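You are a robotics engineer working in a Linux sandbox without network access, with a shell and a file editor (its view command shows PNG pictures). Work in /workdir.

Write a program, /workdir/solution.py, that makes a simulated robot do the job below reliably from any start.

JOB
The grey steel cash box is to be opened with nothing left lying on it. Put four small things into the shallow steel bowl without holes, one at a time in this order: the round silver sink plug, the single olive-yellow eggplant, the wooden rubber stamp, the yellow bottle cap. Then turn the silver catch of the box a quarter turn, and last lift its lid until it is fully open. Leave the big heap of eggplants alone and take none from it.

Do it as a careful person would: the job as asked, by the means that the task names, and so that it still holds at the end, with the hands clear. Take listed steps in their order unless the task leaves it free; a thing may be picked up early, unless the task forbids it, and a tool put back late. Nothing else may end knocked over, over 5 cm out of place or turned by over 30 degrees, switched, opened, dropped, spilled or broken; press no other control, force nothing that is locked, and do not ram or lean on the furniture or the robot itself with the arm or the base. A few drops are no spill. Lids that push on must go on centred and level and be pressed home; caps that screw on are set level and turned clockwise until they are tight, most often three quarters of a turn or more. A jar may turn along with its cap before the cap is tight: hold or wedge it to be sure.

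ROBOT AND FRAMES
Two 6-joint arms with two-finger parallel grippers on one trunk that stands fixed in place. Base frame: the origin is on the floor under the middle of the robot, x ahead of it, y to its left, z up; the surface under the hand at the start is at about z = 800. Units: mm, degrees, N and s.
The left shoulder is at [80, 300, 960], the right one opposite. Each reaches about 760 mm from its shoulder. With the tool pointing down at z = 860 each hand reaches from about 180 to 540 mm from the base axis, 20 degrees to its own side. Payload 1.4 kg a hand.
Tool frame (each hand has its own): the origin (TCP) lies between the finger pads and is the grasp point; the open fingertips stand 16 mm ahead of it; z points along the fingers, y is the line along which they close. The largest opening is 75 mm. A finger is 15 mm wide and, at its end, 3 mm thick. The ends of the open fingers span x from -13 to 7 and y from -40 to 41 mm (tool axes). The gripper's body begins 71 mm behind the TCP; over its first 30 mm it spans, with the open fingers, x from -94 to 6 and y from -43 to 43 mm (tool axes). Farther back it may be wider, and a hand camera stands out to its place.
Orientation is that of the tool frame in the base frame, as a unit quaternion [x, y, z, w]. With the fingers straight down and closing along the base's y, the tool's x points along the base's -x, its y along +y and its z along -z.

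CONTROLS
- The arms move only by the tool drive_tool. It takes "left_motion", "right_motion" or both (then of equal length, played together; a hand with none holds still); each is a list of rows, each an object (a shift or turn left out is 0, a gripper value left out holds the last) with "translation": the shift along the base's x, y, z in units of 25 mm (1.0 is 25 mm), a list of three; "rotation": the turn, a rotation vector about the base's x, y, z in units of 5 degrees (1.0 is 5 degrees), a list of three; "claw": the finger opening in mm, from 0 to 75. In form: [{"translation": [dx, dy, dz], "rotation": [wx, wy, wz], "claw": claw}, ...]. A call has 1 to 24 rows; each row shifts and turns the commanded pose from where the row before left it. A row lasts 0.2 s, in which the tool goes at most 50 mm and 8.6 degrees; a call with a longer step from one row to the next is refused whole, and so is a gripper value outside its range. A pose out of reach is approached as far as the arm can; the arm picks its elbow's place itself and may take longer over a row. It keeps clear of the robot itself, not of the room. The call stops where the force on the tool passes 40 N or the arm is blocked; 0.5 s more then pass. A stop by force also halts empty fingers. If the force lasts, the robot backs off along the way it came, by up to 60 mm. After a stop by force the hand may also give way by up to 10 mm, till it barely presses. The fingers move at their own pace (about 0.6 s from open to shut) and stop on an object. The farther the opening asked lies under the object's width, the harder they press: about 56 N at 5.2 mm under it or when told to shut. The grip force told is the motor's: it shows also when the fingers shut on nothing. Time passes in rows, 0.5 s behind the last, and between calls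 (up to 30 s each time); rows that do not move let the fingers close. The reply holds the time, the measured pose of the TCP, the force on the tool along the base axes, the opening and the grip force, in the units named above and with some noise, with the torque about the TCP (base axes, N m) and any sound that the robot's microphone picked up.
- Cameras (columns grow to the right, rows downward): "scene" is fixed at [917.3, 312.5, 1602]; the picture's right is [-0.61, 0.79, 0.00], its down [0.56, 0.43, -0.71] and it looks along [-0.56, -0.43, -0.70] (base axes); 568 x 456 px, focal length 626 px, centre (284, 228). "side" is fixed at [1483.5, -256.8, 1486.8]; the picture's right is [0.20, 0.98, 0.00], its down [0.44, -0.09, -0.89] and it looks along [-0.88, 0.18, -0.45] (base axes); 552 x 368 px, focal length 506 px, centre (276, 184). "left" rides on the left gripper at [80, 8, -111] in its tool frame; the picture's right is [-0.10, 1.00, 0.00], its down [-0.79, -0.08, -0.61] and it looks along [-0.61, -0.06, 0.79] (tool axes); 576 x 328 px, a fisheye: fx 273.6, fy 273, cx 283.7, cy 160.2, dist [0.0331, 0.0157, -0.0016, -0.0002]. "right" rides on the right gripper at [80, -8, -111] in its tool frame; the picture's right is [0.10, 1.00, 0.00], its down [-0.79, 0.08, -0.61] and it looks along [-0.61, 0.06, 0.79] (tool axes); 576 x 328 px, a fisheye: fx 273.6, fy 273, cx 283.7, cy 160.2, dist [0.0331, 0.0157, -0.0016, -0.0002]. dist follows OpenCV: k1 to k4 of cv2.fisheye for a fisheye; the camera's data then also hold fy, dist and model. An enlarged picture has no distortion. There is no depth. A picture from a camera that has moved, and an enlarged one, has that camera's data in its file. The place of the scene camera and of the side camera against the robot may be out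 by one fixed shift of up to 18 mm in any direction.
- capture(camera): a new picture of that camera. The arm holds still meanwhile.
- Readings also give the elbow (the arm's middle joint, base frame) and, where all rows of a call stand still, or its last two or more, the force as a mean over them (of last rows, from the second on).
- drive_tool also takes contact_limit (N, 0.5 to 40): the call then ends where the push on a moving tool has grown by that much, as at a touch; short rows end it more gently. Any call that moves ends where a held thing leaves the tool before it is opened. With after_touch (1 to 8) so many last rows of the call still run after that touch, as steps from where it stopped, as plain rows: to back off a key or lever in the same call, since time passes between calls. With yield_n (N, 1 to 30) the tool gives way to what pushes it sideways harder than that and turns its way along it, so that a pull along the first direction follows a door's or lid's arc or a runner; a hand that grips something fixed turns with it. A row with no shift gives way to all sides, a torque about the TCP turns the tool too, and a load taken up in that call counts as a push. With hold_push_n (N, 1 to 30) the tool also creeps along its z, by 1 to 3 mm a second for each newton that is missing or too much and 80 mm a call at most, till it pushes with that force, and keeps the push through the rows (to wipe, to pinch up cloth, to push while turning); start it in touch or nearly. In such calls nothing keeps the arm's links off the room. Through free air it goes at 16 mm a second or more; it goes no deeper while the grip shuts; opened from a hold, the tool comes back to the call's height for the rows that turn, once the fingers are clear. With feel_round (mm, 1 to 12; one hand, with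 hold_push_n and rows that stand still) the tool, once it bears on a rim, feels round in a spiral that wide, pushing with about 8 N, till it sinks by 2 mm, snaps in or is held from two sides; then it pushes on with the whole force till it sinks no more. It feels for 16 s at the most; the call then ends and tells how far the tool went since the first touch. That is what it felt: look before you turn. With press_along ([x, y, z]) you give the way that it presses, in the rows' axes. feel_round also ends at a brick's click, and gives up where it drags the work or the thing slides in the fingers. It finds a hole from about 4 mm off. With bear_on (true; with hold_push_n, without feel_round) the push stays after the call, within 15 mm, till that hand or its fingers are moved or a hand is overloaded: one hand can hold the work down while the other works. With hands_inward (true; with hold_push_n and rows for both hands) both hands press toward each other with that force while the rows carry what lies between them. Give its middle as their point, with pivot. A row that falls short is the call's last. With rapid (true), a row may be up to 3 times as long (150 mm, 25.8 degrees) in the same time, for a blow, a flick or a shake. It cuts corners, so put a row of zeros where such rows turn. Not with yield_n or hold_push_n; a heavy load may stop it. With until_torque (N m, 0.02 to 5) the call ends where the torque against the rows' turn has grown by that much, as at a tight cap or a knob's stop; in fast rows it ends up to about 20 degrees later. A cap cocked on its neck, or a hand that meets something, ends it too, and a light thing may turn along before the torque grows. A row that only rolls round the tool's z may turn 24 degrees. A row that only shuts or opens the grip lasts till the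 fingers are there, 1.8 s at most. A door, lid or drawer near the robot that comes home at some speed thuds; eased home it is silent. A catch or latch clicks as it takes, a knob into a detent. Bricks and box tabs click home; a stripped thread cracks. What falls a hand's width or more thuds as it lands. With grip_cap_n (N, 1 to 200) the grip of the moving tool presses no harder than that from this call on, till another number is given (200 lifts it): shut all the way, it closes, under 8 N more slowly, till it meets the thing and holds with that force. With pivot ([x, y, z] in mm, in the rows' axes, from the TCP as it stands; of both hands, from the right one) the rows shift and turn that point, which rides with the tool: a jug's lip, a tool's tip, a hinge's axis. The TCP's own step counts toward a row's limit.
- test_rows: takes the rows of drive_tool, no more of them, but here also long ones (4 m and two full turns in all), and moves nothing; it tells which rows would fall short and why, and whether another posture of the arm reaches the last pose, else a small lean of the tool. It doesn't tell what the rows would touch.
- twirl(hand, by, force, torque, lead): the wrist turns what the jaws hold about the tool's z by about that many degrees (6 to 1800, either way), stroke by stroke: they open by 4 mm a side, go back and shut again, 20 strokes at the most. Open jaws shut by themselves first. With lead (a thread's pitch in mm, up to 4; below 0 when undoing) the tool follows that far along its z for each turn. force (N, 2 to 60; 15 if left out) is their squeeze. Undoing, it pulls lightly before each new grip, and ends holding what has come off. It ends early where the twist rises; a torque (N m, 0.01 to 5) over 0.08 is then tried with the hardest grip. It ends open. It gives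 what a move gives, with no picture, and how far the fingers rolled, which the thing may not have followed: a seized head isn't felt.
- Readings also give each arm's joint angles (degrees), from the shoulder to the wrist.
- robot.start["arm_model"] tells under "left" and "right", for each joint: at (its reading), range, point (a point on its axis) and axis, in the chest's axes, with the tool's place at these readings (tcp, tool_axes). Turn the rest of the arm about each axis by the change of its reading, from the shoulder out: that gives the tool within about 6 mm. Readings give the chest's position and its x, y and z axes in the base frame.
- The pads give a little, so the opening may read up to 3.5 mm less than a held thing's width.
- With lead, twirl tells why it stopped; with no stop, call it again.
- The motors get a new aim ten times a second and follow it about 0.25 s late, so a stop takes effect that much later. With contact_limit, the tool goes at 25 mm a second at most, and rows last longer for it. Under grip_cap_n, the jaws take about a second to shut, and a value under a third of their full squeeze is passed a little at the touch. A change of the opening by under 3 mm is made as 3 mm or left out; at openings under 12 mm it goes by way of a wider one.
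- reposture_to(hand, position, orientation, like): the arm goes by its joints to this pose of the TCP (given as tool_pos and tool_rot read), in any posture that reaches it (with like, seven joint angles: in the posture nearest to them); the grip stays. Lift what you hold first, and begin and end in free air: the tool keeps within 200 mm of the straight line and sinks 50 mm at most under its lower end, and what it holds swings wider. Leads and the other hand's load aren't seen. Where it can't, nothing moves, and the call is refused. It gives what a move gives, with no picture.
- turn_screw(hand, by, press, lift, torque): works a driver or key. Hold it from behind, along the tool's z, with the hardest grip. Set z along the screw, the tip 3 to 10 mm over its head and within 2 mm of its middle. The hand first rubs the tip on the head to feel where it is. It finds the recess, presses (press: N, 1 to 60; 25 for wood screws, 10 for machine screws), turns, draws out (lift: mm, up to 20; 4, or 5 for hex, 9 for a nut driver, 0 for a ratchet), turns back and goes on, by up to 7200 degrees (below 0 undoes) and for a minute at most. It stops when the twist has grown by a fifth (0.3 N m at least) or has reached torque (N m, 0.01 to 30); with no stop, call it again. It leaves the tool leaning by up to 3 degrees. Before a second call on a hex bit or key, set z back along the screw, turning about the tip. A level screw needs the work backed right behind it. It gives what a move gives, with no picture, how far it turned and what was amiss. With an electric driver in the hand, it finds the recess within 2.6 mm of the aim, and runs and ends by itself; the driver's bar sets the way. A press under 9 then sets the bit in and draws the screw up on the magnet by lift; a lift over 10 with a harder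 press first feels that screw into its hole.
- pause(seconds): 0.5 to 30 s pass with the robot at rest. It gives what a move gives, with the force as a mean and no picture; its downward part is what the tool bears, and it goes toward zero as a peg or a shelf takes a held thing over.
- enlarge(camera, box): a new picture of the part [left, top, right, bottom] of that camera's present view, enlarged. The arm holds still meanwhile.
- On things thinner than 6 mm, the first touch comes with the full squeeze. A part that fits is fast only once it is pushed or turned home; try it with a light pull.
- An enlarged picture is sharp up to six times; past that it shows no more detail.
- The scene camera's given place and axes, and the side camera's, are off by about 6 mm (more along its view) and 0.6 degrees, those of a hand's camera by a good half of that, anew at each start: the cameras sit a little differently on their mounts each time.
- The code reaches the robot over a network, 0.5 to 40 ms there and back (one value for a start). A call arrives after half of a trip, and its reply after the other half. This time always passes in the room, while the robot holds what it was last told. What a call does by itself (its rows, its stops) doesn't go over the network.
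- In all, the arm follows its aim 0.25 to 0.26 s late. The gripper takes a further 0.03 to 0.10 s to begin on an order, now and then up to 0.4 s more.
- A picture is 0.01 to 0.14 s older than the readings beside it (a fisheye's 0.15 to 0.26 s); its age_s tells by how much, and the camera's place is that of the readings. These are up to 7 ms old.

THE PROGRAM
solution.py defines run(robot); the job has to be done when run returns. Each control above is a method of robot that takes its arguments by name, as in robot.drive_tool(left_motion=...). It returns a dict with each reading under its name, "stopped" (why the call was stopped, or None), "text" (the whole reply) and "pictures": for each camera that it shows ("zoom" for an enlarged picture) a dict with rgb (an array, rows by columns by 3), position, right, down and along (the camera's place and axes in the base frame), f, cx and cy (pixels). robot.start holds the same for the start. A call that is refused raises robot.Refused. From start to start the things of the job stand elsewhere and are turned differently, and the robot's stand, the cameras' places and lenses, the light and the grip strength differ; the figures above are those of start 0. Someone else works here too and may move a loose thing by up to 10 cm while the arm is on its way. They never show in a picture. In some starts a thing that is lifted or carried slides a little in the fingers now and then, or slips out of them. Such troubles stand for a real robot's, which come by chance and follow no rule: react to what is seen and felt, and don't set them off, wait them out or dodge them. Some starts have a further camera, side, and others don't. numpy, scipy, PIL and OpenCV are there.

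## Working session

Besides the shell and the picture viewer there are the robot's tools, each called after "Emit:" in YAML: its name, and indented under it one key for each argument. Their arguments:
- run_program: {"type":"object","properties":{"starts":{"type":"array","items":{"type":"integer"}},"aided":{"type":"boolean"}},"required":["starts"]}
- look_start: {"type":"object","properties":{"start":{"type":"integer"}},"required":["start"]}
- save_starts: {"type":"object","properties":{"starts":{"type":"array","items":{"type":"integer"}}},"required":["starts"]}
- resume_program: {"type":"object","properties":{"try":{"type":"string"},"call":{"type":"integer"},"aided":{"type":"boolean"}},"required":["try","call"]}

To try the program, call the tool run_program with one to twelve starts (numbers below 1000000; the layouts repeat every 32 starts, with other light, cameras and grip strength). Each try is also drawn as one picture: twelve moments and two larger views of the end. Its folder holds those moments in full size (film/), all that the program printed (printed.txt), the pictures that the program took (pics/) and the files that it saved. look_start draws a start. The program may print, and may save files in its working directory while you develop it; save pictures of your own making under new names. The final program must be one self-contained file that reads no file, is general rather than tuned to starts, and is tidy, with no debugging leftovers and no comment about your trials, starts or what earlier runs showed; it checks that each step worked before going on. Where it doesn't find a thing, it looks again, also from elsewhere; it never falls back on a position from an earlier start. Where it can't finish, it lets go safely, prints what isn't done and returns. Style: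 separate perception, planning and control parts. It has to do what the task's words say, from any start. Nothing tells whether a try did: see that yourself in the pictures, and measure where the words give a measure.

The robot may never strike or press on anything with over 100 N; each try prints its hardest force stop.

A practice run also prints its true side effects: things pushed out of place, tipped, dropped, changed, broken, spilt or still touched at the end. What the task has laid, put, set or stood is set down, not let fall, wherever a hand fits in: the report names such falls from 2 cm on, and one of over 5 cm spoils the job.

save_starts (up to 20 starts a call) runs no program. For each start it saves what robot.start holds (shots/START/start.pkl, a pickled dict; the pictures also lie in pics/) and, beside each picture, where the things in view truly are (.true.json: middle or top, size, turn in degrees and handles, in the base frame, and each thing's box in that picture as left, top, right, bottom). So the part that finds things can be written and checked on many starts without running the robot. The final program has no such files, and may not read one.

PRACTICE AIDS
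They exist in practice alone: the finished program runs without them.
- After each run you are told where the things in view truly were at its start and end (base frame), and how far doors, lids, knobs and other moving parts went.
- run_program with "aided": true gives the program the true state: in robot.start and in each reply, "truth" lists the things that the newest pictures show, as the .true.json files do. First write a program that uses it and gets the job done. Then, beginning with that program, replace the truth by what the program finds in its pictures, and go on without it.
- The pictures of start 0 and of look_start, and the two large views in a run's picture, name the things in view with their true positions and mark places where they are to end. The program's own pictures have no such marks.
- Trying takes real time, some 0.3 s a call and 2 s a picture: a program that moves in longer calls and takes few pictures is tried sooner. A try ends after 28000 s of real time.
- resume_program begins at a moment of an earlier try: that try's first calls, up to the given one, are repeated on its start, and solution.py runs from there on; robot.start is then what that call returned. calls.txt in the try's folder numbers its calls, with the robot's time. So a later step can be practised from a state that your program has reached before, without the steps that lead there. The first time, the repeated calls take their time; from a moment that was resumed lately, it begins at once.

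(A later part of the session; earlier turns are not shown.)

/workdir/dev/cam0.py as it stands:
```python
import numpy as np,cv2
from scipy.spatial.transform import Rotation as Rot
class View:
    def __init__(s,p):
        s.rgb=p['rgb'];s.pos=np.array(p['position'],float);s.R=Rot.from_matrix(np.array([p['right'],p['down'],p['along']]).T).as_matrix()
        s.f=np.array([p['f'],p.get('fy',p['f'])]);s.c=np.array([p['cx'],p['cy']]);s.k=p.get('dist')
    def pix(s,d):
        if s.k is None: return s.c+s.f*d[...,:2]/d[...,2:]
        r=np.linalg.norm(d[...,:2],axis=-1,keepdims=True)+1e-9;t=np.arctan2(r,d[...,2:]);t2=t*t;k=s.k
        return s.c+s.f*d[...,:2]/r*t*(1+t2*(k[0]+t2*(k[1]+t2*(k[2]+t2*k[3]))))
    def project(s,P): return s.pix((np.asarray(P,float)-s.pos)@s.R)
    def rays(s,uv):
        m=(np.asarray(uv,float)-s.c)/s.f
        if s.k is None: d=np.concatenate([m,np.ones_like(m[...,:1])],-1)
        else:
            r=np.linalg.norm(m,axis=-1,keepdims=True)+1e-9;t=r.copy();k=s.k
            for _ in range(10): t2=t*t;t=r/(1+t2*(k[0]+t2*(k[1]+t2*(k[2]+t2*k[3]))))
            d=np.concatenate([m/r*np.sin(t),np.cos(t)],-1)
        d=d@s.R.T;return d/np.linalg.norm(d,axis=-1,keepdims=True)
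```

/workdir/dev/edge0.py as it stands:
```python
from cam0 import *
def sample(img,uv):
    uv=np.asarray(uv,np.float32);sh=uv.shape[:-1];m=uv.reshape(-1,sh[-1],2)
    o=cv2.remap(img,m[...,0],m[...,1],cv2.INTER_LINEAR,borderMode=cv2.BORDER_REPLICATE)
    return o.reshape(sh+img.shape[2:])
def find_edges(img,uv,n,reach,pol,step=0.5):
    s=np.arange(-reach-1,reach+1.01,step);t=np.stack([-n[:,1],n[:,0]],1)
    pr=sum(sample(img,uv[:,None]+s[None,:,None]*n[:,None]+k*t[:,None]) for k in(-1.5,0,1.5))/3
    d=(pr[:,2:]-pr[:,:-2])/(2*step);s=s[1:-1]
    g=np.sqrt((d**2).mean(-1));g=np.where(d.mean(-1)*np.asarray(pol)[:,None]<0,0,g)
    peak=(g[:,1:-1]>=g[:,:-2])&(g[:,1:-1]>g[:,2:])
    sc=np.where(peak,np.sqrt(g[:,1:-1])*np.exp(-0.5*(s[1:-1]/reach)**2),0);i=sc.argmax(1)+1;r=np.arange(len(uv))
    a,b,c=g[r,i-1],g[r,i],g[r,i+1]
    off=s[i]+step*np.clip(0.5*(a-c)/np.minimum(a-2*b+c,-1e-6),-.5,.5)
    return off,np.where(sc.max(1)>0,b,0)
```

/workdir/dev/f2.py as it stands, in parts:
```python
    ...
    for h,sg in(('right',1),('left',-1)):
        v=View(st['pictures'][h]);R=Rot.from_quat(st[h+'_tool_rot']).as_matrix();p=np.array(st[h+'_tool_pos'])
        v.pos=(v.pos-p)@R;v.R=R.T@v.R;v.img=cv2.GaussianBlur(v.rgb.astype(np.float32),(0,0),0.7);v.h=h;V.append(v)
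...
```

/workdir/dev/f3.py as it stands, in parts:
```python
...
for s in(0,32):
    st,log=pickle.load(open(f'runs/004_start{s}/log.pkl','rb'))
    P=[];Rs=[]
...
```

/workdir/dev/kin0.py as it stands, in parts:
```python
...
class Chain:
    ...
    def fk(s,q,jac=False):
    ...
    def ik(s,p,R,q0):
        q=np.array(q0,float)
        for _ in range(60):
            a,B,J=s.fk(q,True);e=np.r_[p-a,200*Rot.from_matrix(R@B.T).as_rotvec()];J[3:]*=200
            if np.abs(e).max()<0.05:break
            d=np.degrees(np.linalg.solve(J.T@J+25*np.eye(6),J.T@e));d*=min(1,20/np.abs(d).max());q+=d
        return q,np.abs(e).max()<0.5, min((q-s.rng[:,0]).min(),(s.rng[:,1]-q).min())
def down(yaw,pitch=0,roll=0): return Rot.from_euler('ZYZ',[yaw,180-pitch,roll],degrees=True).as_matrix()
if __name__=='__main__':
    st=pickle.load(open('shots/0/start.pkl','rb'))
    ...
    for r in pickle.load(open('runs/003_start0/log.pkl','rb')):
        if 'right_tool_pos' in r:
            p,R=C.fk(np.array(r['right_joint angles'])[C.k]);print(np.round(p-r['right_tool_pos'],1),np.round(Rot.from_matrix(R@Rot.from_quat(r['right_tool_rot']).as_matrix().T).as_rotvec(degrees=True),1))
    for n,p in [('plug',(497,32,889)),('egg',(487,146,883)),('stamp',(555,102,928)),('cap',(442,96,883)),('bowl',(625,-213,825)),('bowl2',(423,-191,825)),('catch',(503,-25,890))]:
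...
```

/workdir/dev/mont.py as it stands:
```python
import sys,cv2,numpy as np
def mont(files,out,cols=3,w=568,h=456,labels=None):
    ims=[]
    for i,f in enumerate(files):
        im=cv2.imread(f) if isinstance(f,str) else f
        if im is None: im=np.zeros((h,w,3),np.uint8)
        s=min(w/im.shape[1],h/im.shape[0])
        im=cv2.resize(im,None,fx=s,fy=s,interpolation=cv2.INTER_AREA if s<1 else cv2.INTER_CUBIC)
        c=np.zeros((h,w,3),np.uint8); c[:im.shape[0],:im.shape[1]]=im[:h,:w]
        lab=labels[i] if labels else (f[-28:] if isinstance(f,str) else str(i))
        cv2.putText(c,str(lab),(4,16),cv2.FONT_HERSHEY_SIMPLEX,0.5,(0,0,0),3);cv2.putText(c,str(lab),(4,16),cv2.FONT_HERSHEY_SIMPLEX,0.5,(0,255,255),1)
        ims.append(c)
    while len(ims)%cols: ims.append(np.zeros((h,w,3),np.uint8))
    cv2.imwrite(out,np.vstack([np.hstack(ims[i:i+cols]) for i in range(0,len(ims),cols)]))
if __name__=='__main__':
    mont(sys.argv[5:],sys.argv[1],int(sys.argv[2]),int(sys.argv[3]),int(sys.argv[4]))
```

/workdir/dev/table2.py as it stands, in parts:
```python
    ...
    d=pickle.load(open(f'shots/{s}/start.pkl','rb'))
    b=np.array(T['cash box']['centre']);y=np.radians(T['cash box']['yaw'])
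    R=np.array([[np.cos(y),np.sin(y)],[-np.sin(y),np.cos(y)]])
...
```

```bash
cd /workdir; mkdir -p dev/parts; cat > dev/parts/10_geometry.py <<'E'
import itertools
from dataclasses import dataclass, field

import cv2
import numpy as np
from scipy.spatial.transform import Rotation

# ======================================================================================
# Geometry. Lengths are in mm and angles in degrees; a pose is a 4 x 4 matrix.
# ======================================================================================

UP = np.array([0.0, 0.0, 1.0])


def unit(v):
    v = np.asarray(v, float)
    return v / np.maximum(np.linalg.norm(v, axis=-1, keepdims=True), 1e-9)


def heading(yaw):
    return np.array([np.cos(np.radians(yaw)), np.sin(np.radians(yaw)), 0.0])


def bearing(v):
    return np.degrees(np.arctan2(v[1], v[0]))


def wrap(angle, period=360.0):
    return (angle + period / 2) % period - period / 2


def turn(rotvec):
    return Rotation.from_rotvec(rotvec, degrees=True).as_matrix()


def turn_between(start, end):
    """The rotation vector, in the base axes, that takes one pose's axes to the other's."""
    return Rotation.from_matrix(end[:3, :3] @ start[:3, :3].T).as_rotvec(degrees=True)


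def pose(position=(0, 0, 0), axes=np.eye(3)):
    result = np.eye(4)
    result[:3, :3], result[:3, 3] = axes, position
    return result


def standing(position, yaw=0.0):
    return pose(position, turn(yaw * UP))


def inverse(frame):
    return pose(-frame[:3, 3] @ frame[:3, :3], frame[:3, :3].T)


def carry(frame, points):
    return np.asarray(points, float) @ frame[:3, :3].T + frame[:3, 3]


def shifted(frame, shift):
    return pose(frame[:3, 3] + shift, frame[:3, :3])


def turned_about(frame, point, rotvec):
    axes = turn(rotvec)
    return pose(point - axes @ point, axes) @ frame


def blend(start, end, share):
    return pose(start[:3, 3] + share * (end[:3, 3] - start[:3, 3]),
                turn(share * turn_between(start, end)) @ start[:3, :3])


def tool_axes(yaw, lean, roll=0.0):
    """Fingers down, then leaned toward the heading `yaw`, then rolled about themselves."""
    return Rotation.from_euler("ZYZ", [yaw, 180 - lean, roll], degrees=True).as_matrix()


def spaced(start, end, step):
    """Points about `step` apart on a line, its two ends left out."""
    start, end = np.asarray(start, float), np.asarray(end, float)
    count = max(1, int(round(np.linalg.norm(end - start) / step)))
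    return start + (np.arange(count)[:, None] + 0.5) / count * (end - start)


def ring(radius, height, count):
    angles = np.arange(count) * 2 * np.pi / count
    return np.stack([radius * np.cos(angles), radius * np.sin(angles), np.full(count, float(height))], 1)


def cuboid(low, high):
    return np.array(list(itertools.product(*zip(low, high))), float)
E
cat > dev/t1.py <<'E'
import sys;sys.path.insert(0,'dev')
exec(open('dev/parts/10_geometry.py').read())
import pickle,time,json
from edge0 import find_edges,sample
from cam0 import View
from kin0 import Chain
from mont import mont
def finger_outline():
    P=[];T=[];N=[]
    for sg in(-1,1):
        m=np.array([1,sg,1.])
        for a,b,st,out in(((7,40.1,14.7),(7,44.8,-12),4,(0,1,0)),((7,44.8,-12),(7,59.8,-48),4,(0,1,0)),((-13.5,38.4,11.7),(-41.8,38.4,-32),4,(0,-1,0)),((7,38.3,14.7),(7,39.3,14.7),.4,(0,0,1))):
            p=spaced(a,b,st)
            if len(p)>4:p=p[1:-1]
            P+=list(p*m);T+=[unit(np.subtract(b,a))*m]*len(p);N+=[np.array(out)*m]*len(p)
    return np.array(P),np.array(T),np.array(N)
def box_outline(eye,step=6):
    P=[];T=[];N=[]
    def add(a,b,n):
        p=spaced(a,b,step);P.extend(p);T.extend([unit(np.subtract(b,a))]*len(p));N.extend([np.array(n,float)]*len(p))
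    C=np.array([(75,-100,0),(75,100,0),(-75,100,0),(-75,-100,0.)]);H=67*UP
    vis=[];out=[]
    for i in range(4):
        a,b=C[i],C[(i+1)%4];n=unit(np.cross(b-a,UP));out.append(n);vis.append(unit(eye-(a+b)/2-H/2)@n)
    for i in range(4):
        a,b=C[i],C[(i+1)%4];n=out[i]
        parts=[(a,b)] if i else [(a,np.array([75,-27,0])),(np.array([75,27,0]),b)]
        for p,q in parts:
            if vis[i]>0.1: add(p+H,q+H,-n)
            elif vis[i]<0.0: add(p+H,q+H,n)
        if vis[i]>0.0: add(a,b,-UP)
        if (vis[i]>0)!=(vis[i-1]>0): add(a,a+H,out[i-1] if vis[i]>0 else n)
    add((93,-25,67),(93,25,67),(0,0,0))
    for s in(-25,25):add((75,s,67),(93,s,67),(0,0,0))
    return np.array(P),np.array(T),np.array(N)
def frame_of(v): return pose(v.pos,v.R)
def normals(v,cam,P,T,N):
    I=inverse(cam);uv=v.pix(carry(I,P));t=unit(v.pix(carry(I,P+T))-uv);n=np.stack([t[:,1],-t[:,0]],1)
    pol=np.sign(((v.pix(carry(I,P+N))-uv)*n).sum(1));return uv,n,pol
def usable(v,uv):
    h,w=v.mask.shape;ok=(uv[:,0]>3)&(uv[:,0]<w-4)&(uv[:,1]>3)&(uv[:,1]<h-4)
    i=np.clip(uv,0,[w-1,h-1]).astype(int);return ok&v.mask[i[:,1],i[:,0]]
def fit(v,cam0,centre,sig,outline,x=None,reaches=(12,6,3,2)):
    cam=lambda x:shifted(turned_about(cam0,centre,x[3:]),x[:3])
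    x=np.zeros(6) if x is None else x.copy()
    for reach in reaches:
        P,T,N=outline(cam(x)[:3,3]);uv,n,pol=normals(v,cam(x),P,T,N);ok=usable(v,uv)
        if ok.sum()<8:return cam(x),x,0,0,np.zeros((0,2)),None
        P,uv,n,pol=P[ok],uv[ok],n[ok],pol[ok]
        off,g=find_edges(v.img,uv,n,reach,pol);q=uv+off[:,None]*n;w0=np.clip((g-1)/5,0,1)
        f=lambda x:((v.pix(carry(inverse(cam(x)),P))-q)*n).sum(1)
        for k in range(4):
            r=f(x);J=np.stack([(f(x+0.01*e)-r)/0.01 for e in np.eye(6)],1)
            c=max(0.5,reach/2/(1+k));w=w0/(1+(r/c)**2)**2/(1.0**2)
            H=J.T@(J*w[:,None])+np.diag(1/sig**2);x=x-np.linalg.solve(H,J.T@(w*r)+x/sig**2)
    r=f(x);inl=w0*np.exp(-.5*(r/.7)**2)
    return cam(x),x,inl.sum(),len(r),q[inl>.4],np.linalg.inv(H)
def hand_mask(v,mount):
    m=np.zeros(v.rgb.shape[:2],np.uint8);I=inverse(mount)
    for sg in(-1,1):
        for part in([(7,37.5,16),(7,40.5,16),(-13,37.5,16),(7,45,-12),(-30,37.5,-12),(7,37.5,-12)],[(7,45,-12),(7,37.5,-12),(-30,37.5,-12),(7,64,-55),(7,64,-68),(-70,37.5,-71),(7,37.5,-71),(-20,64,-75)]):
            p=np.array(part)*[1,sg,1];p=np.vstack([p]+[(a+b)/2 for a in p for b in p])
            cv2.fillConvexPoly(m,cv2.convexHull(v.pix(carry(I,p)).astype(np.int32)),1)
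    p=np.vstack([spaced((7,-60,-57),(7,60,-57),10),spaced((7,-55,-100),(7,55,-100),10)])
    cv2.fillConvexPoly(m,cv2.convexHull(v.pix(carry(I,p)).astype(np.int32)),1)
    return cv2.dilate(m,np.ones((9,9),np.uint8))==0
def coarse(v,cam0,centre,outline,span=7):
    g=cv2.GaussianBlur(np.log(v.img.mean(2)+20),(0,0),2.0);G=np.dstack([cv2.Sobel(g,-1,1,0),cv2.Sobel(g,-1,0,1)])/8
    G=G/(np.linalg.norm(G,axis=2,keepdims=True)+0.015)*v.mask[...,None]
    P,T,N=outline(cam0[:3,3]);uv,n,pol=normals(v,cam0,P,T,N)
    a=np.arange(-span,span+.1,0.7);grid=np.array(list(itertools.product(a,a,np.arange(-6,6.1,2))))
    d=np.einsum('pi,kij->kpj',carry(inverse(cam0),P),turn(grid));u=v.pix(d).astype(np.float32)
    s=cv2.remap(G,u[...,0],u[...,1],cv2.INTER_LINEAR);al=(s*n).sum(2);ac=np.abs(s[...,0]*n[:,1]-s[...,1]*n[:,0])
    sc=(np.where(pol==0,np.abs(al),np.maximum(al*pol,0))-0.7*ac).clip(0).sum(1)
    out=[]
    for _ in range(5):
        i=sc.argmax();w=cam0[:3,:3]@grid[i];out.append(np.r_[cam0[:3,3]-turned_about(cam0,centre,w)[:3,3],w]);sc[np.abs(grid-grid[i]).max(1)<2.5]=-1
    return out
def prep(pic):
    v=View(pic);v.img=cv2.GaussianBlur(v.rgb.astype(np.float32),(0,0),0.7);v.mask=np.ones(v.rgb.shape[:2],bool);return v
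def tool(r,h='right'):return pose(r[h+'_tool_pos'],Rotation.from_quat(r[h+'_tool_rot']).as_matrix())
def truth(s):
    import glob
    return {t['name']:t for f in glob.glob(f'shots/{s%32}/pics/*.true.json') for t in json.load(open(f))['things']}
def truebox(s):
    t=truth(s)['cash box'];return standing([*t['centre'][:2],800],t['yaw'])@pose([-6,0,0])
if __name__=='__main__':
  for s in(0,32):
    st,log=pickle.load(open(f'runs/004_start{s}/log.pkl','rb'))
    v=prep(st['pictures']['right']);m0=inverse(tool(st))@frame_of(v);FO=finger_outline()
    mount,x,sc,n,_,_=fit(v,m0,m0[:3,3],np.array([3,3,3,.3,.3,.3]),lambda e:FO);print('mount',x.round(2),sc,n)
    mask=hand_mask(v,mount);B=truebox(s);ims=[];data=[]
    def outl(eye):
        P,T,N=box_outline(carry(inverse(B),eye));return carry(B,P),T@B[:3,:3].T,N@B[:3,:3].T
    for tag,r,pic in log:
        v=prep(pic);v.mask=mask;Tr=frame_of(v)@inverse(m0);Tr=tool(r);cam0=Tr@mount;t0=time.time()
        R=[fit(v,cam0,Tr[:3,3],np.array([8,8,8,4,4,4.]),outl,x) for x in coarse(v,cam0,Tr[:3,3],outl)]
        cam,x,sc,n,q,C=max(R,key=lambda a:a[2])
        print(np.round(r['right_joint angles']),x.round(1),round(sc),n,np.sqrt(np.diag(C)).round(1) if C is not None else None,round(time.time()-t0,2))
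        data.append((r,cam@inverse(mount),C,sc))
        im=cv2.resize(v.rgb[...,::-1]*(0.6+0.4*mask[...,None]),None,fx=1.5,fy=1.5).astype(np.uint8)
        for u in v.pix(carry(inverse(cam0),outl(cam0[:3,3])[0])):cv2.circle(im,tuple(int(a) for a in (u+.5)*1.5),1,(255,0,0),-1)
        for u in v.pix(carry(inverse(cam),outl(cam[:3,3])[0])):cv2.circle(im,tuple(int(a) for a in (u+.5)*1.5),1,(0,0,255),-1)
        for u in q:cv2.circle(im,tuple(int(a) for a in (u+.5)*1.5),1,(0,255,0),-1)
        ims.append(im[:330,150:800])
    mont(ims[:12],f'v/t{s}.png',3,650,330);pickle.dump((st,data),open(f'v/cal{s}.pkl','wb'))
E
python3 dev/t1.py
```

```text
mount [-0.15 -0.23 -0.29 -0.15 -0.04  0.05] 47.599486053545306 52
[ 40.  18.   0.  95.  35. 103.  36.] [-4.4  0.4  6.  -0.2 -3.4  4.9] 81 118 [0.6 0.4 0.4 0.1 0.2 0.2] 0.18
[ 44.  28.   0.  64.  56.  75. -43.] [-2.3  4.9  7.2  2.4 -4.6  4.6] 52 61 [3.8 1.6 1.8 0.5 0.9 0.6] 0.15
[34. 17.  0. 83. 45. 95.  9.] [-1.9  0.3  7.1  0.  -4.   5. ] 65 83 [1.8 1.1 1.  0.3 0.4 0.3] 0.16
[ 46.  19.   0.  92.  42. 101.  27.] [-3.7  1.8  4.9  0.4 -3.2  5.1] 106 149 [0.5 0.5 0.4 0.2 0.2 0.2] 0.17
[ 37.  31.   0.  55.  71.  73. -27.] [-1.5  4.6  5.1  2.4 -4.9  4.8] 63 80 [2.4 1.5 1.2 0.4 0.5 0.4] 0.16
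[ 40.  31.   0.  71.  55.  83. -25.] [ 0.1  4.   5.6  1.7 -4.1  5.1] 111 135 [0.6 0.3 0.3 0.2 0.2 0.1] 0.16
[ 57.  21.   0.  72.  54. 106.   6.] [-3.5  0.3  7.4  0.9 -2.5  5.6] 40 67 [4.6 6.9 2.3 1.3 0.9 1.1] 0.15
[ 42.  27.   0.  70.  71.  85. -38.] [ 0.   6.6  3.7  2.4 -2.9  5.1] 141 166 [0.8 0.5 0.5 0.2 0.2 0.2] 0.16
[40. 28.  0. 76. 61. 87. -3.] [-1.7  4.5  3.7  2.  -3.4  5.3] 120 145 [0.7 0.5 0.4 0.2 0.2 0.2] 0.16
[ 53.  32.   0.  58.  66. 104.  45.] [-7.8  5.9  4.1  0.2 -3.   5.4] 84 137 [0.7 1.1 0.8 0.3 0.3 0.2] 0.17
[48. 38.  0. 46. 68. 94. 26.] [-2.5  3.4  6.2  1.1 -3.1  5.7] 59 86 [2.  3.6 1.  0.8 0.5 0.6] 0.16
[40. 39.  0. 57. 48. 74. -3.] [-1.2  3.9  7.5  1.  -5.1  4.8] 33 47 [3.8 4.6 1.5 1.6 1.1 1.1] 0.15
[ 57.  25.   0.  66.  64. 109.  16.] [-2.6  4.   5.1  0.6 -1.8  5.5] 61 100 [2.6 3.8 1.4 0.6 0.5 0.8] 0.16
[ 45.  30.   0.  58.  61. 104.   4.] [-0.9  1.9  6.6  0.3 -2.5  5. ] 46 65 [2.9 3.7 1.5 0.8 0.7 0.4] 0.15
[36. 30.  0. 73. 51. 91.  5.] [-1.1  1.4  6.2  0.8 -3.9  5.1] 109 132 [0.5 0.3 0.4 0.1 0.2 0.1] 0.19
[40. 28.  0. 68. 50. 90.  5.] [-0.5  2.7  7.4  0.3 -3.9  4.8] 50 66 [2.  3.  1.1 0.7 0.5 0.4] 0.16
[ 36.  26.   0.  74.  46.  83. -26.] [-1.1  2.5  8.1  0.8 -4.9  4.7] 86 106 [0.9 0.7 0.7 0.2 0.2 0.2] 0.16
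[47. 24.  0. 82. 60. 88.  1.] [-3.   5.8  2.7  2.2 -3.1  5.4] 130 156 [0.5 0.6 0.5 0.2 0.2 0.2] 0.16
[ 38.  40.   0.  44.  63.  70. -18.] [ 0.2  3.4  6.1  2.1 -4.9  4.7] 29 44 [6.7 4.2 2.2 1.2 1.5 1.2] 0.15
[ 35.  26.   0.  81.  45.  80. -30.] [-0.   3.   7.4  1.  -4.7  4.8] 116 143 [0.5 0.3 0.4 0.2 0.2 0.1] 0.17
[42. 43.  0. 42. 68. 97.  1.] [ 0.7  3.2  6.1  0.6 -2.9  5.1] 50 68 [2.4 2.4 0.8 0.6 0.6 0.4] 0.16
[ 47.  35.   0.  66.  72.  89. -16.] [-0.   5.7  1.8  2.6 -2.4  5.1] 139 160 [0.5 0.4 0.4 0.2 0.2 0.1] 0.17
[ 37.  26.   0.  64.  55.  76. -34.] [-3.   3.5  7.4  1.7 -5.1  4.7] 57 72 [4.1 1.5 1.5 0.5 0.8 0.7] 0.13
[ 43.  11.   0.  84.  63.  87. -22.] [-0.8  5.   6.   1.8 -3.5  5.2] 148 169 [1.1 0.8 0.7 0.2 0.2 0.2] 0.14
mount [-3.04  1.83  2.47  0.01 -0.07 -0.08] 49.0148446912808 52
[ 40.  18.   0.  95.  35. 103.  37.] [-4.3  0.5  5.7 -0.5 -3.2  4.8] 78 114 [0.7 0.5 0.4 0.2 0.2 0.2] 0.13
[ 44.  28.   0.  64.  56.  75. -43.] [-2.2  5.2  7.2  2.1 -4.8  4.5] 51 59 [4.  1.5 2.  0.6 0.9 0.7] 0.13
[34. 17.  0. 83. 45. 95.  8.] [-2.1  0.9  7.4 -0.5 -3.9  4.9] 65 80 [1.7 1.2 0.9 0.3 0.4 0.3] 0.13
[ 46.  19.   0.  92.  42. 101.  27.] [-3.4  2.2  4.5  0.1 -3.1  5. ] 104 146 [0.5 0.5 0.4 0.1 0.2 0.2] 0.14
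[ 37.  30.   0.  56.  70.  73. -27.] [-1.2  5.1  4.8  2.1 -4.9  4.7] 62 79 [2.4 1.6 1.2 0.5 0.5 0.5] 0.14
[ 39.  31.   0.  72.  55.  83. -25.] [ 0.6  4.1  5.5  1.4 -4.1  5.1] 105 131 [0.6 0.4 0.3 0.2 0.2 0.2] 0.14
[ 58.  21.   0.  72.  54. 106.   6.] [-4.1  0.3  7.1  0.5 -2.7  5.4] 38 65 [3.9 6.9 2.4 1.3 0.8 1. ] 0.13
[ 42.  26.   0.  71.  70.  85. -38.] [ 0.2  6.9  3.5  2.2 -3.1  5.1] 138 161 [0.8 0.5 0.5 0.2 0.2 0.2] 0.16
[40. 28.  0. 76. 61. 87. -3.] [-1.1  4.5  3.4  1.7 -3.4  5.4] 120 146 [0.8 0.6 0.4 0.2 0.2 0.2] 0.14
[ 53.  32.   0.  59.  65. 104.  46.] [-8.4  3.3 -0.5  0.7 -4.   6.6] 69 135 [0.7 1.3 1.  0.3 0.3 0.3] 0.15
[48. 38.  0. 47. 68. 94. 26.] [-3.3  1.2  5.4  1.2 -3.3  6. ] 57 83 [1.9 4.1 1.  0.9 0.5 0.7] 0.13
[40. 39.  0. 55. 49. 73. -3.] [-0.3  3.4  6.9  1.  -5.1  4.5] 29 45 [4.6 5.  1.8 1.8 1.3 1.3] 0.12
[ 57.  25.   0.  66.  64. 109.  17.] [-6.2  8.   3.4 -0.4 -2.6  4.6] 76 119 [1.  1.5 1.4 0.3 0.4 0.3] 0.14
[ 45.  30.   0.  57.  61. 104.   5.] [-1.3  1.7  6.5  0.  -2.6  4.8] 45 63 [2.9 3.9 1.6 0.9 0.7 0.5] 0.13
[36. 30.  0. 73. 50. 91.  5.] [-0.9  1.1  5.6  0.4 -3.8  5.1] 100 126 [0.6 0.3 0.4 0.2 0.2 0.2] 0.14
[40. 28.  0. 68. 49. 90.  6.] [-1.7  2.7  7.2 -0.2 -4.3  4.7] 50 64 [2.  3.  1.1 0.8 0.5 0.5] 0.13
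[ 36.  26.   0.  75.  45.  82. -25.] [-0.8  2.7  8.2  0.4 -4.9  4.6] 85 102 [0.9 0.7 0.6 0.3 0.2 0.2] 0.14
[47. 24.  0. 82. 59. 88.  1.] [-2.3  5.6  2.6  1.8 -3.1  5.4] 138 156 [0.5 0.6 0.6 0.2 0.2 0.2] 0.14
[ 38.  40.   0.  44.  63.  70. -18.] [ 0.2  4.1  5.5  1.9 -5.   4.6] 29 42 [6.7 6.9 5.8 1.3 1.5 1.2] 0.13
[ 35.  25.   0.  82.  44.  80. -30.] [-0.1  2.8  7.7  0.7 -4.9  4.6] 117 140 [0.6 0.3 0.4 0.2 0.2 0.2] 0.14
[42. 43.  0. 41. 68. 97.  1.] [ 0.9  2.1  5.4  0.4 -2.7  5. ] 49 67 [2.6 2.6 0.9 0.7 0.7 0.4] 0.14
[ 46.  34.   0.  66.  71.  88. -16.] [ 0.2  5.9  1.8  2.3 -2.5  5.2] 137 158 [0.6 0.5 0.4 0.2 0.2 0.2] 0.15
[ 37.  26.   0.  64.  55.  76. -34.] [-2.4  3.7  7.2  1.3 -5.2  4.4] 55 69 [4.9 1.7 2.1 0.5 0.9 0.7] 0.14
[ 43.  11.   0.  84.  62.  86. -22.] [-1.   5.5  5.7  1.3 -3.7  5.1] 143 164 [1.  0.8 0.7 0.2 0.2 0.2] 0.14
```

View /workdir/v/t0.png

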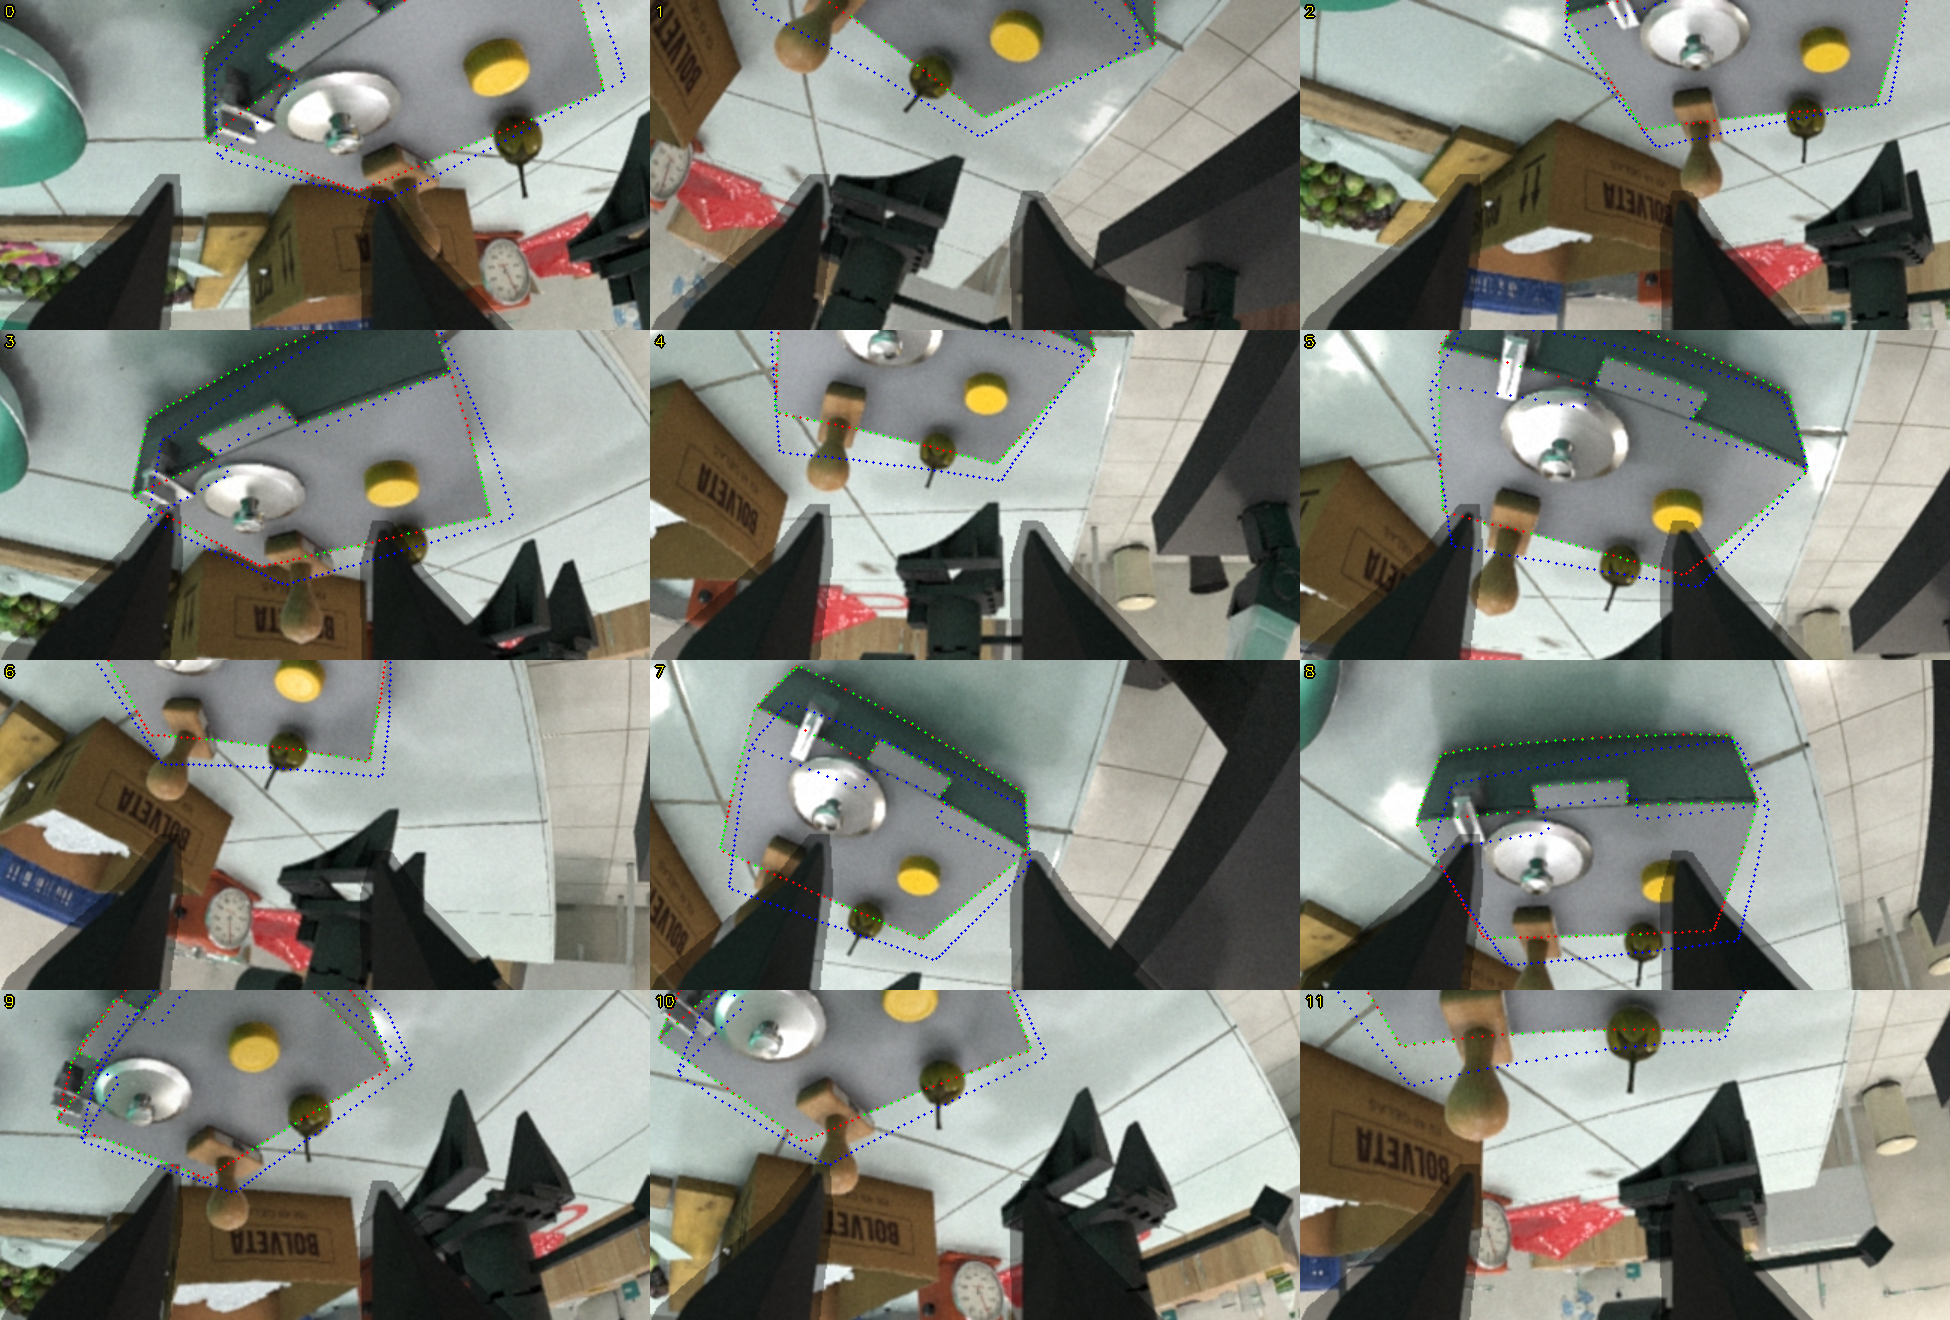

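```bash
cd /workdir; cat > dev/t2.py <<'E'
import sys;sys.path.insert(0,'dev')
from t1 import *
from scipy.optimize import least_squares
np.set_printoptions(suppress=True,linewidth=200)
for s in(0,32):
    st,data=pickle.load(open(f'v/cal{s}.pkl','rb'));C=Chain(st['arm_model']['right'],np.array([0,0,960.]))
    D=[]
    for r,T,cov,sc in data:
        q=np.array(r['right_joint angles'])[C.k];p,R,J=C.fk(q,True);J[:3]*=np.pi/180;Tr=tool(r)
        e=np.r_[T[:3,3]-Tr[:3,3],turn_between(Tr,T)]
        D.append((q,J,e,np.linalg.cholesky(np.linalg.inv(cov+np.diag([.3,.3,.3,.1,.1,.1])**2)).T,Tr))
    def feats(q,J,Tr,mode):
        F=[J];sg=[2]*6
        if mode>=1: # shift of the frame
            F.append(np.eye(6)[:,:3]);sg+=[5]*3
        if mode>=2: # gravity torque of a mass at the hand
            F.append(J*(J[2]/5)[None,:]);sg+=[1]*6
        if mode>=3: # scale
            F.append(J*((q-C.at)/50)[None,:]);sg+=[1]*6
        return np.hstack(F),np.array(sg,float)
    for mode in range(4):
        def res(x): return np.concatenate([L@(feats(q,J,Tr,mode)[0]@x-e) for q,J,e,L,Tr in D]+[x/feats(*D[0][:2],D[0][4],mode)[1]])
        n=feats(*D[0][:2],D[0][4],mode)[0].shape[1];sol=least_squares(res,np.zeros(n),loss='soft_l1')
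        E=np.array([feats(q,J,Tr,mode)[0]@sol.x-e for q,J,e,L,Tr in D]);good=np.array([d[3]>95 for d in data])
        print(s,mode,round(sol.cost,1),sol.x.round(2),'rms',np.sqrt((E[good]**2).mean(0)).round(2))
    print(np.array([np.linalg.solve(J,e) for q,J,e,L,Tr in D])[good].round(2))
E
python3 dev/t2.py
```

```text
0 0 159.2 [ 0.47 -2.67  3.41 -3.85 -0.95 -4.99] rms [1.5  1.52 1.36 0.16 0.55 0.31]
0 1 74.0 [ -0.18  -0.27   0.25  -3.42  -0.96  -5.49 -13.02  -3.36   1.24] rms [0.61 0.7  0.51 0.12 0.24 0.15]
0 2 65.7 [ -0.18  -0.36  -0.23  -3.47  -1.01  -5.49 -13.25  -3.83   1.55  -0.    -0.12  -0.41   0.15   1.09  -1.11] rms [0.64 0.62 0.44 0.15 0.25 0.15]
0 3 51.4 [-0.62 -1.09  0.6  -3.77 -0.95 -5.43 -9.76 -2.03  0.51  0.    0.05 -0.82 -0.06 -0.1  -0.14  0.68  0.59  0.09  0.36  0.57 -0.34] rms [0.69 0.63 0.52 0.17 0.19 0.14]
[[ 0.94 -3.    3.87 -4.29  0.   -4.69]
 [ 0.55 -3.62  5.19 -5.23 -0.65 -4.75]
 [ 0.72 -3.12  4.04 -4.33 -0.78 -4.3 ]
 [ 0.84 -3.53  4.74 -4.92 -0.63 -4.5 ]
 [ 0.47 -3.8   5.35 -5.27 -0.56 -4.88]
 [ 1.24 -3.04  3.96 -4.53 -0.26 -4.25]
 [ 0.52 -3.47  4.66 -4.83 -0.45 -4.76]
 [ 0.72 -3.2   4.57 -4.86 -0.67 -4.35]
 [ 0.84 -2.9   2.93 -3.51 -0.67 -4.47]]
32 0 167.7 [ 0.57 -2.42  3.04 -3.58 -0.68 -5.03] rms [1.55 1.63 1.23 0.14 0.49 0.37]
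32 1 73.4 [ -0.28  -0.07  -0.15  -3.03  -0.79  -5.66 -13.77  -2.19   0.71] rms [0.53 0.64 0.5  0.13 0.19 0.17]
32 2 68.0 [ -0.3    0.25  -0.75  -3.1   -0.82  -5.66 -14.41  -2.88   1.39   0.     0.08  -0.43   0.12   1.01  -0.97] rms [0.54 0.56 0.48 0.16 0.2  0.17]
32 3 58.2 [ -0.77  -0.78   0.17  -3.08  -0.81  -5.64 -11.27  -1.05  -0.69  -0.    -0.02  -0.37  -0.05   0.53  -0.17   0.66   0.35   0.07   0.12   0.28  -0.32] rms [0.56 0.62 0.5  0.19 0.2  0.15]
[[ 0.98 -2.58  3.3  -3.77  0.11 -4.62]
 [ 0.63 -3.21  4.5  -4.69 -0.37 -4.79]
 [ 0.86 -2.96  3.82 -4.23 -0.5  -4.28]
 [ 0.89 -3.14  4.2  -4.5  -0.41 -4.63]
 [ 0.54 -3.5   4.97 -4.9  -0.28 -4.96]
 [ 1.26 -2.66  3.42 -4.07 -0.01 -4.26]
 [ 0.68 -3.46  4.58 -4.74  0.07 -4.58]
 [ 0.81 -2.93  4.18 -4.57 -0.44 -4.41]
 [ 1.17 -2.67  2.69 -3.34 -0.05 -4.29]]
```

```bash
cd /workdir; cat > dev/t3.py <<'E'
import sys,re;sys.path.insert(0,'dev')
from t1 import *
from kin0 import down
np.set_printoptions(suppress=True,linewidth=200)
for s in(0,32):
    st,log=pickle.load(open(f'runs/004_start{s}/log.pkl','rb'));C=Chain(st['arm_model']['right'],np.array([0,0,960.]))
    L=[l for l in open(f'runs/004_start{s}/printed.txt')]
    views=[l for l in L if l.startswith('view')];out=[]
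    for l,(tag,r,pic) in zip(views,log):
        a=[np.array(x.split(),float) for x in re.findall(r'\[([^\],]*)\]',l)[:3]]
        q=np.array(r['right_joint angles'])[C.k];p,R,J=C.fk(q,True);J[:3]*=np.pi/180
        out.append(-np.linalg.solve(J,np.r_[a[1],a[2]]))
    out=np.array(out);print(np.sort(out,0)[[0,2,5,9,14,18,21,23]].round(2))
    out=[]
    for l in L[1:38]:
        a=[np.array(x.split(),float) for x in re.findall(r'\[([^\],]*)\]',l)[:3]]
        q=C.ik(a[0],down(40,30),C.at)[0];p,R,J=C.fk(q,True);J[:3]*=np.pi/180
        out.append(np.r_[q,-np.linalg.solve(J,np.r_[a[1],a[2]])])
    if s==0:print(np.array(out).round(2))
E
python3 dev/t3.py
```

```text
[[-0.33 -0.08 -1.56 -0.72 -0.55 -0.39]
 [-0.13  0.16 -0.73 -0.18 -0.39 -0.34]
 [-0.09  0.33 -0.43 -0.13 -0.3  -0.26]
 [ 0.07  0.39 -0.38  0.06 -0.12 -0.04]
 [ 0.21  0.52 -0.07  0.24  0.22  0.2 ]
 [ 0.28  0.57  0.1   0.41  0.39  0.38]
 [ 0.33  0.77  0.2   0.54  0.44  0.74]
 [ 0.4   1.16  0.92  1.23  0.53  0.89]]
[[40.25 25.42 77.96 46.61 90.13  0.23 -0.07  0.43 -0.14 -0.49 -0.36 -0.45]
 [40.25 25.42 77.96 46.61 90.13  0.23 -0.06  0.41 -0.14 -0.48 -0.36 -0.44]
 [40.25 25.42 77.96 46.61 90.13  0.23 -0.05  0.39 -0.11 -0.48 -0.35 -0.43]
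 [40.25 25.42 77.96 46.61 90.13  0.23 -0.05  0.39 -0.11 -0.48 -0.35 -0.43]
 [40.25 25.43 77.5  47.07 90.13  0.23 -0.02  0.39  0.   -0.1  -0.31 -0.3 ]
 [40.25 25.43 77.03 47.53 90.13  0.23 -0.    0.47 -0.35  0.17 -0.3  -0.29]
 [40.25 25.45 76.56 47.99 90.13  0.23  0.08  0.42 -0.07  0.02 -0.32 -0.18]
 [40.25 25.46 76.08 48.45 90.13  0.23  0.11  0.29 -0.   -0.06 -0.31 -0.16]
 [40.25 25.48 75.6  48.91 90.13  0.23 -0.    0.48 -0.25  0.2  -0.24 -0.21]
 [40.25 25.46 76.08 48.45 90.13  0.23  0.02  0.46  0.23 -0.26 -0.23 -0.19]
 [40.25 25.45 76.56 47.99 90.13  0.23  0.1   0.36  0.68 -0.6  -0.19 -0.12]
 [40.25 25.43 77.03 47.53 90.13  0.23  0.04  0.23  0.73 -0.73 -0.3  -0.13]
 [40.25 25.43 77.5  47.07 90.13  0.23  0.15  0.35  0.9  -0.81 -0.17 -0.08]
 [40.25 25.42 77.96 46.61 90.13  0.23  0.04  0.28  0.91 -0.96 -0.3  -0.13]
 [40.25 25.42 78.42 46.16 90.13  0.23 -0.1   0.26  1.09 -0.97 -0.43 -0.09]
 [40.25 25.42 78.87 45.71 90.13  0.23 -0.06  0.31  1.08 -1.09 -0.35 -0.09]
 [40.08 25.79 78.33 45.87 90.04  0.08 -0.1   0.43  0.68 -1.03 -0.38 -0.24]
 [39.91 26.16 77.8  46.04 89.95 -0.07 -0.23  0.26  0.22 -0.74 -0.53 -0.31]
 [39.73 26.53 77.25 46.21 89.87 -0.22 -0.18  0.26  0.28 -0.65 -0.49 -0.26]
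 [39.56 26.9  76.7  46.39 89.78 -0.37 -0.31  0.26  0.33 -0.57 -0.5  -0.3 ]
 [39.39 27.28 76.14 46.57 89.7  -0.52 -0.15  0.35  0.18 -0.37 -0.34 -0.33]
 [39.56 26.9  76.7  46.39 89.78 -0.37 -0.03  0.06  0.61 -0.44 -0.33 -0.19]
 [39.73 26.53 77.25 46.21 89.87 -0.22  0.08 -0.27  0.82 -0.46 -0.24 -0.  ]
 [39.91 26.16 77.8  46.04 89.95 -0.07  0.03 -0.65  0.79 -0.53 -0.36  0.01]
 [40.08 25.79 78.33 45.87 90.04  0.08  0.26 -0.93  0.85 -0.61 -0.09  0.24]
 [40.25 25.42 78.87 45.71 90.13  0.23  0.32 -1.05  0.8  -0.58 -0.02  0.38]
 [40.43 25.06 79.39 45.55 90.22  0.38  0.33 -1.18  1.07 -0.8   0.14  0.53]
 [40.61 24.7  79.91 45.39 90.3   0.53  0.24 -1.1   0.97 -0.78  0.1   0.45]
 [40.92 25.16 79.24 45.59 90.46  0.8   0.28 -0.8   0.55 -0.81  0.29  0.5 ]
 [41.22 25.63 78.56 45.81 90.61  1.07  0.26 -0.36 -0.05 -0.66  0.28  0.48]
 [41.53 26.11 77.86 46.03 90.76  1.33  0.25  0.1  -0.1  -0.42  0.3   0.58]
 [41.83 26.59 77.16 46.26 90.91  1.59  0.2   0.52 -0.22 -0.01  0.31  0.51]
 [41.53 26.11 77.86 46.03 90.76  1.33  0.02  0.01  0.6  -0.32  0.23  0.36]
 [41.22 25.63 78.56 45.81 90.61  1.07 -0.18 -0.26  0.68 -0.27 -0.03 -0.08]
 [40.92 25.16 79.24 45.59 90.46  0.8  -0.24 -0.81  0.87 -0.57 -0.09 -0.23]
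 [40.61 24.7  79.91 45.39 90.3   0.53 -0.25 -1.13  1.01 -0.87 -0.29 -0.35]
 [40.29 24.24 80.57 45.19 90.15  0.26 -0.37 -1.17  1.1  -0.91 -0.48 -0.39]]
[[-0.2   0.25 -0.8  -0.11 -0.35 -0.61]
 [-0.18  0.42 -0.74  0.07 -0.27 -0.51]
 [-0.14  0.52 -0.66  0.25 -0.17 -0.39]
 [ 0.07  0.58 -0.59  0.38 -0.04 -0.18]
 [ 0.18  0.66 -0.45  0.5   0.14  0.11]
 [ 0.22  0.74 -0.35  0.63  0.28  0.27]
 [ 0.32  0.76 -0.01  0.69  0.34  0.43]
 [ 0.37  0.88  0.24  0.83  0.39  0.55]]
```

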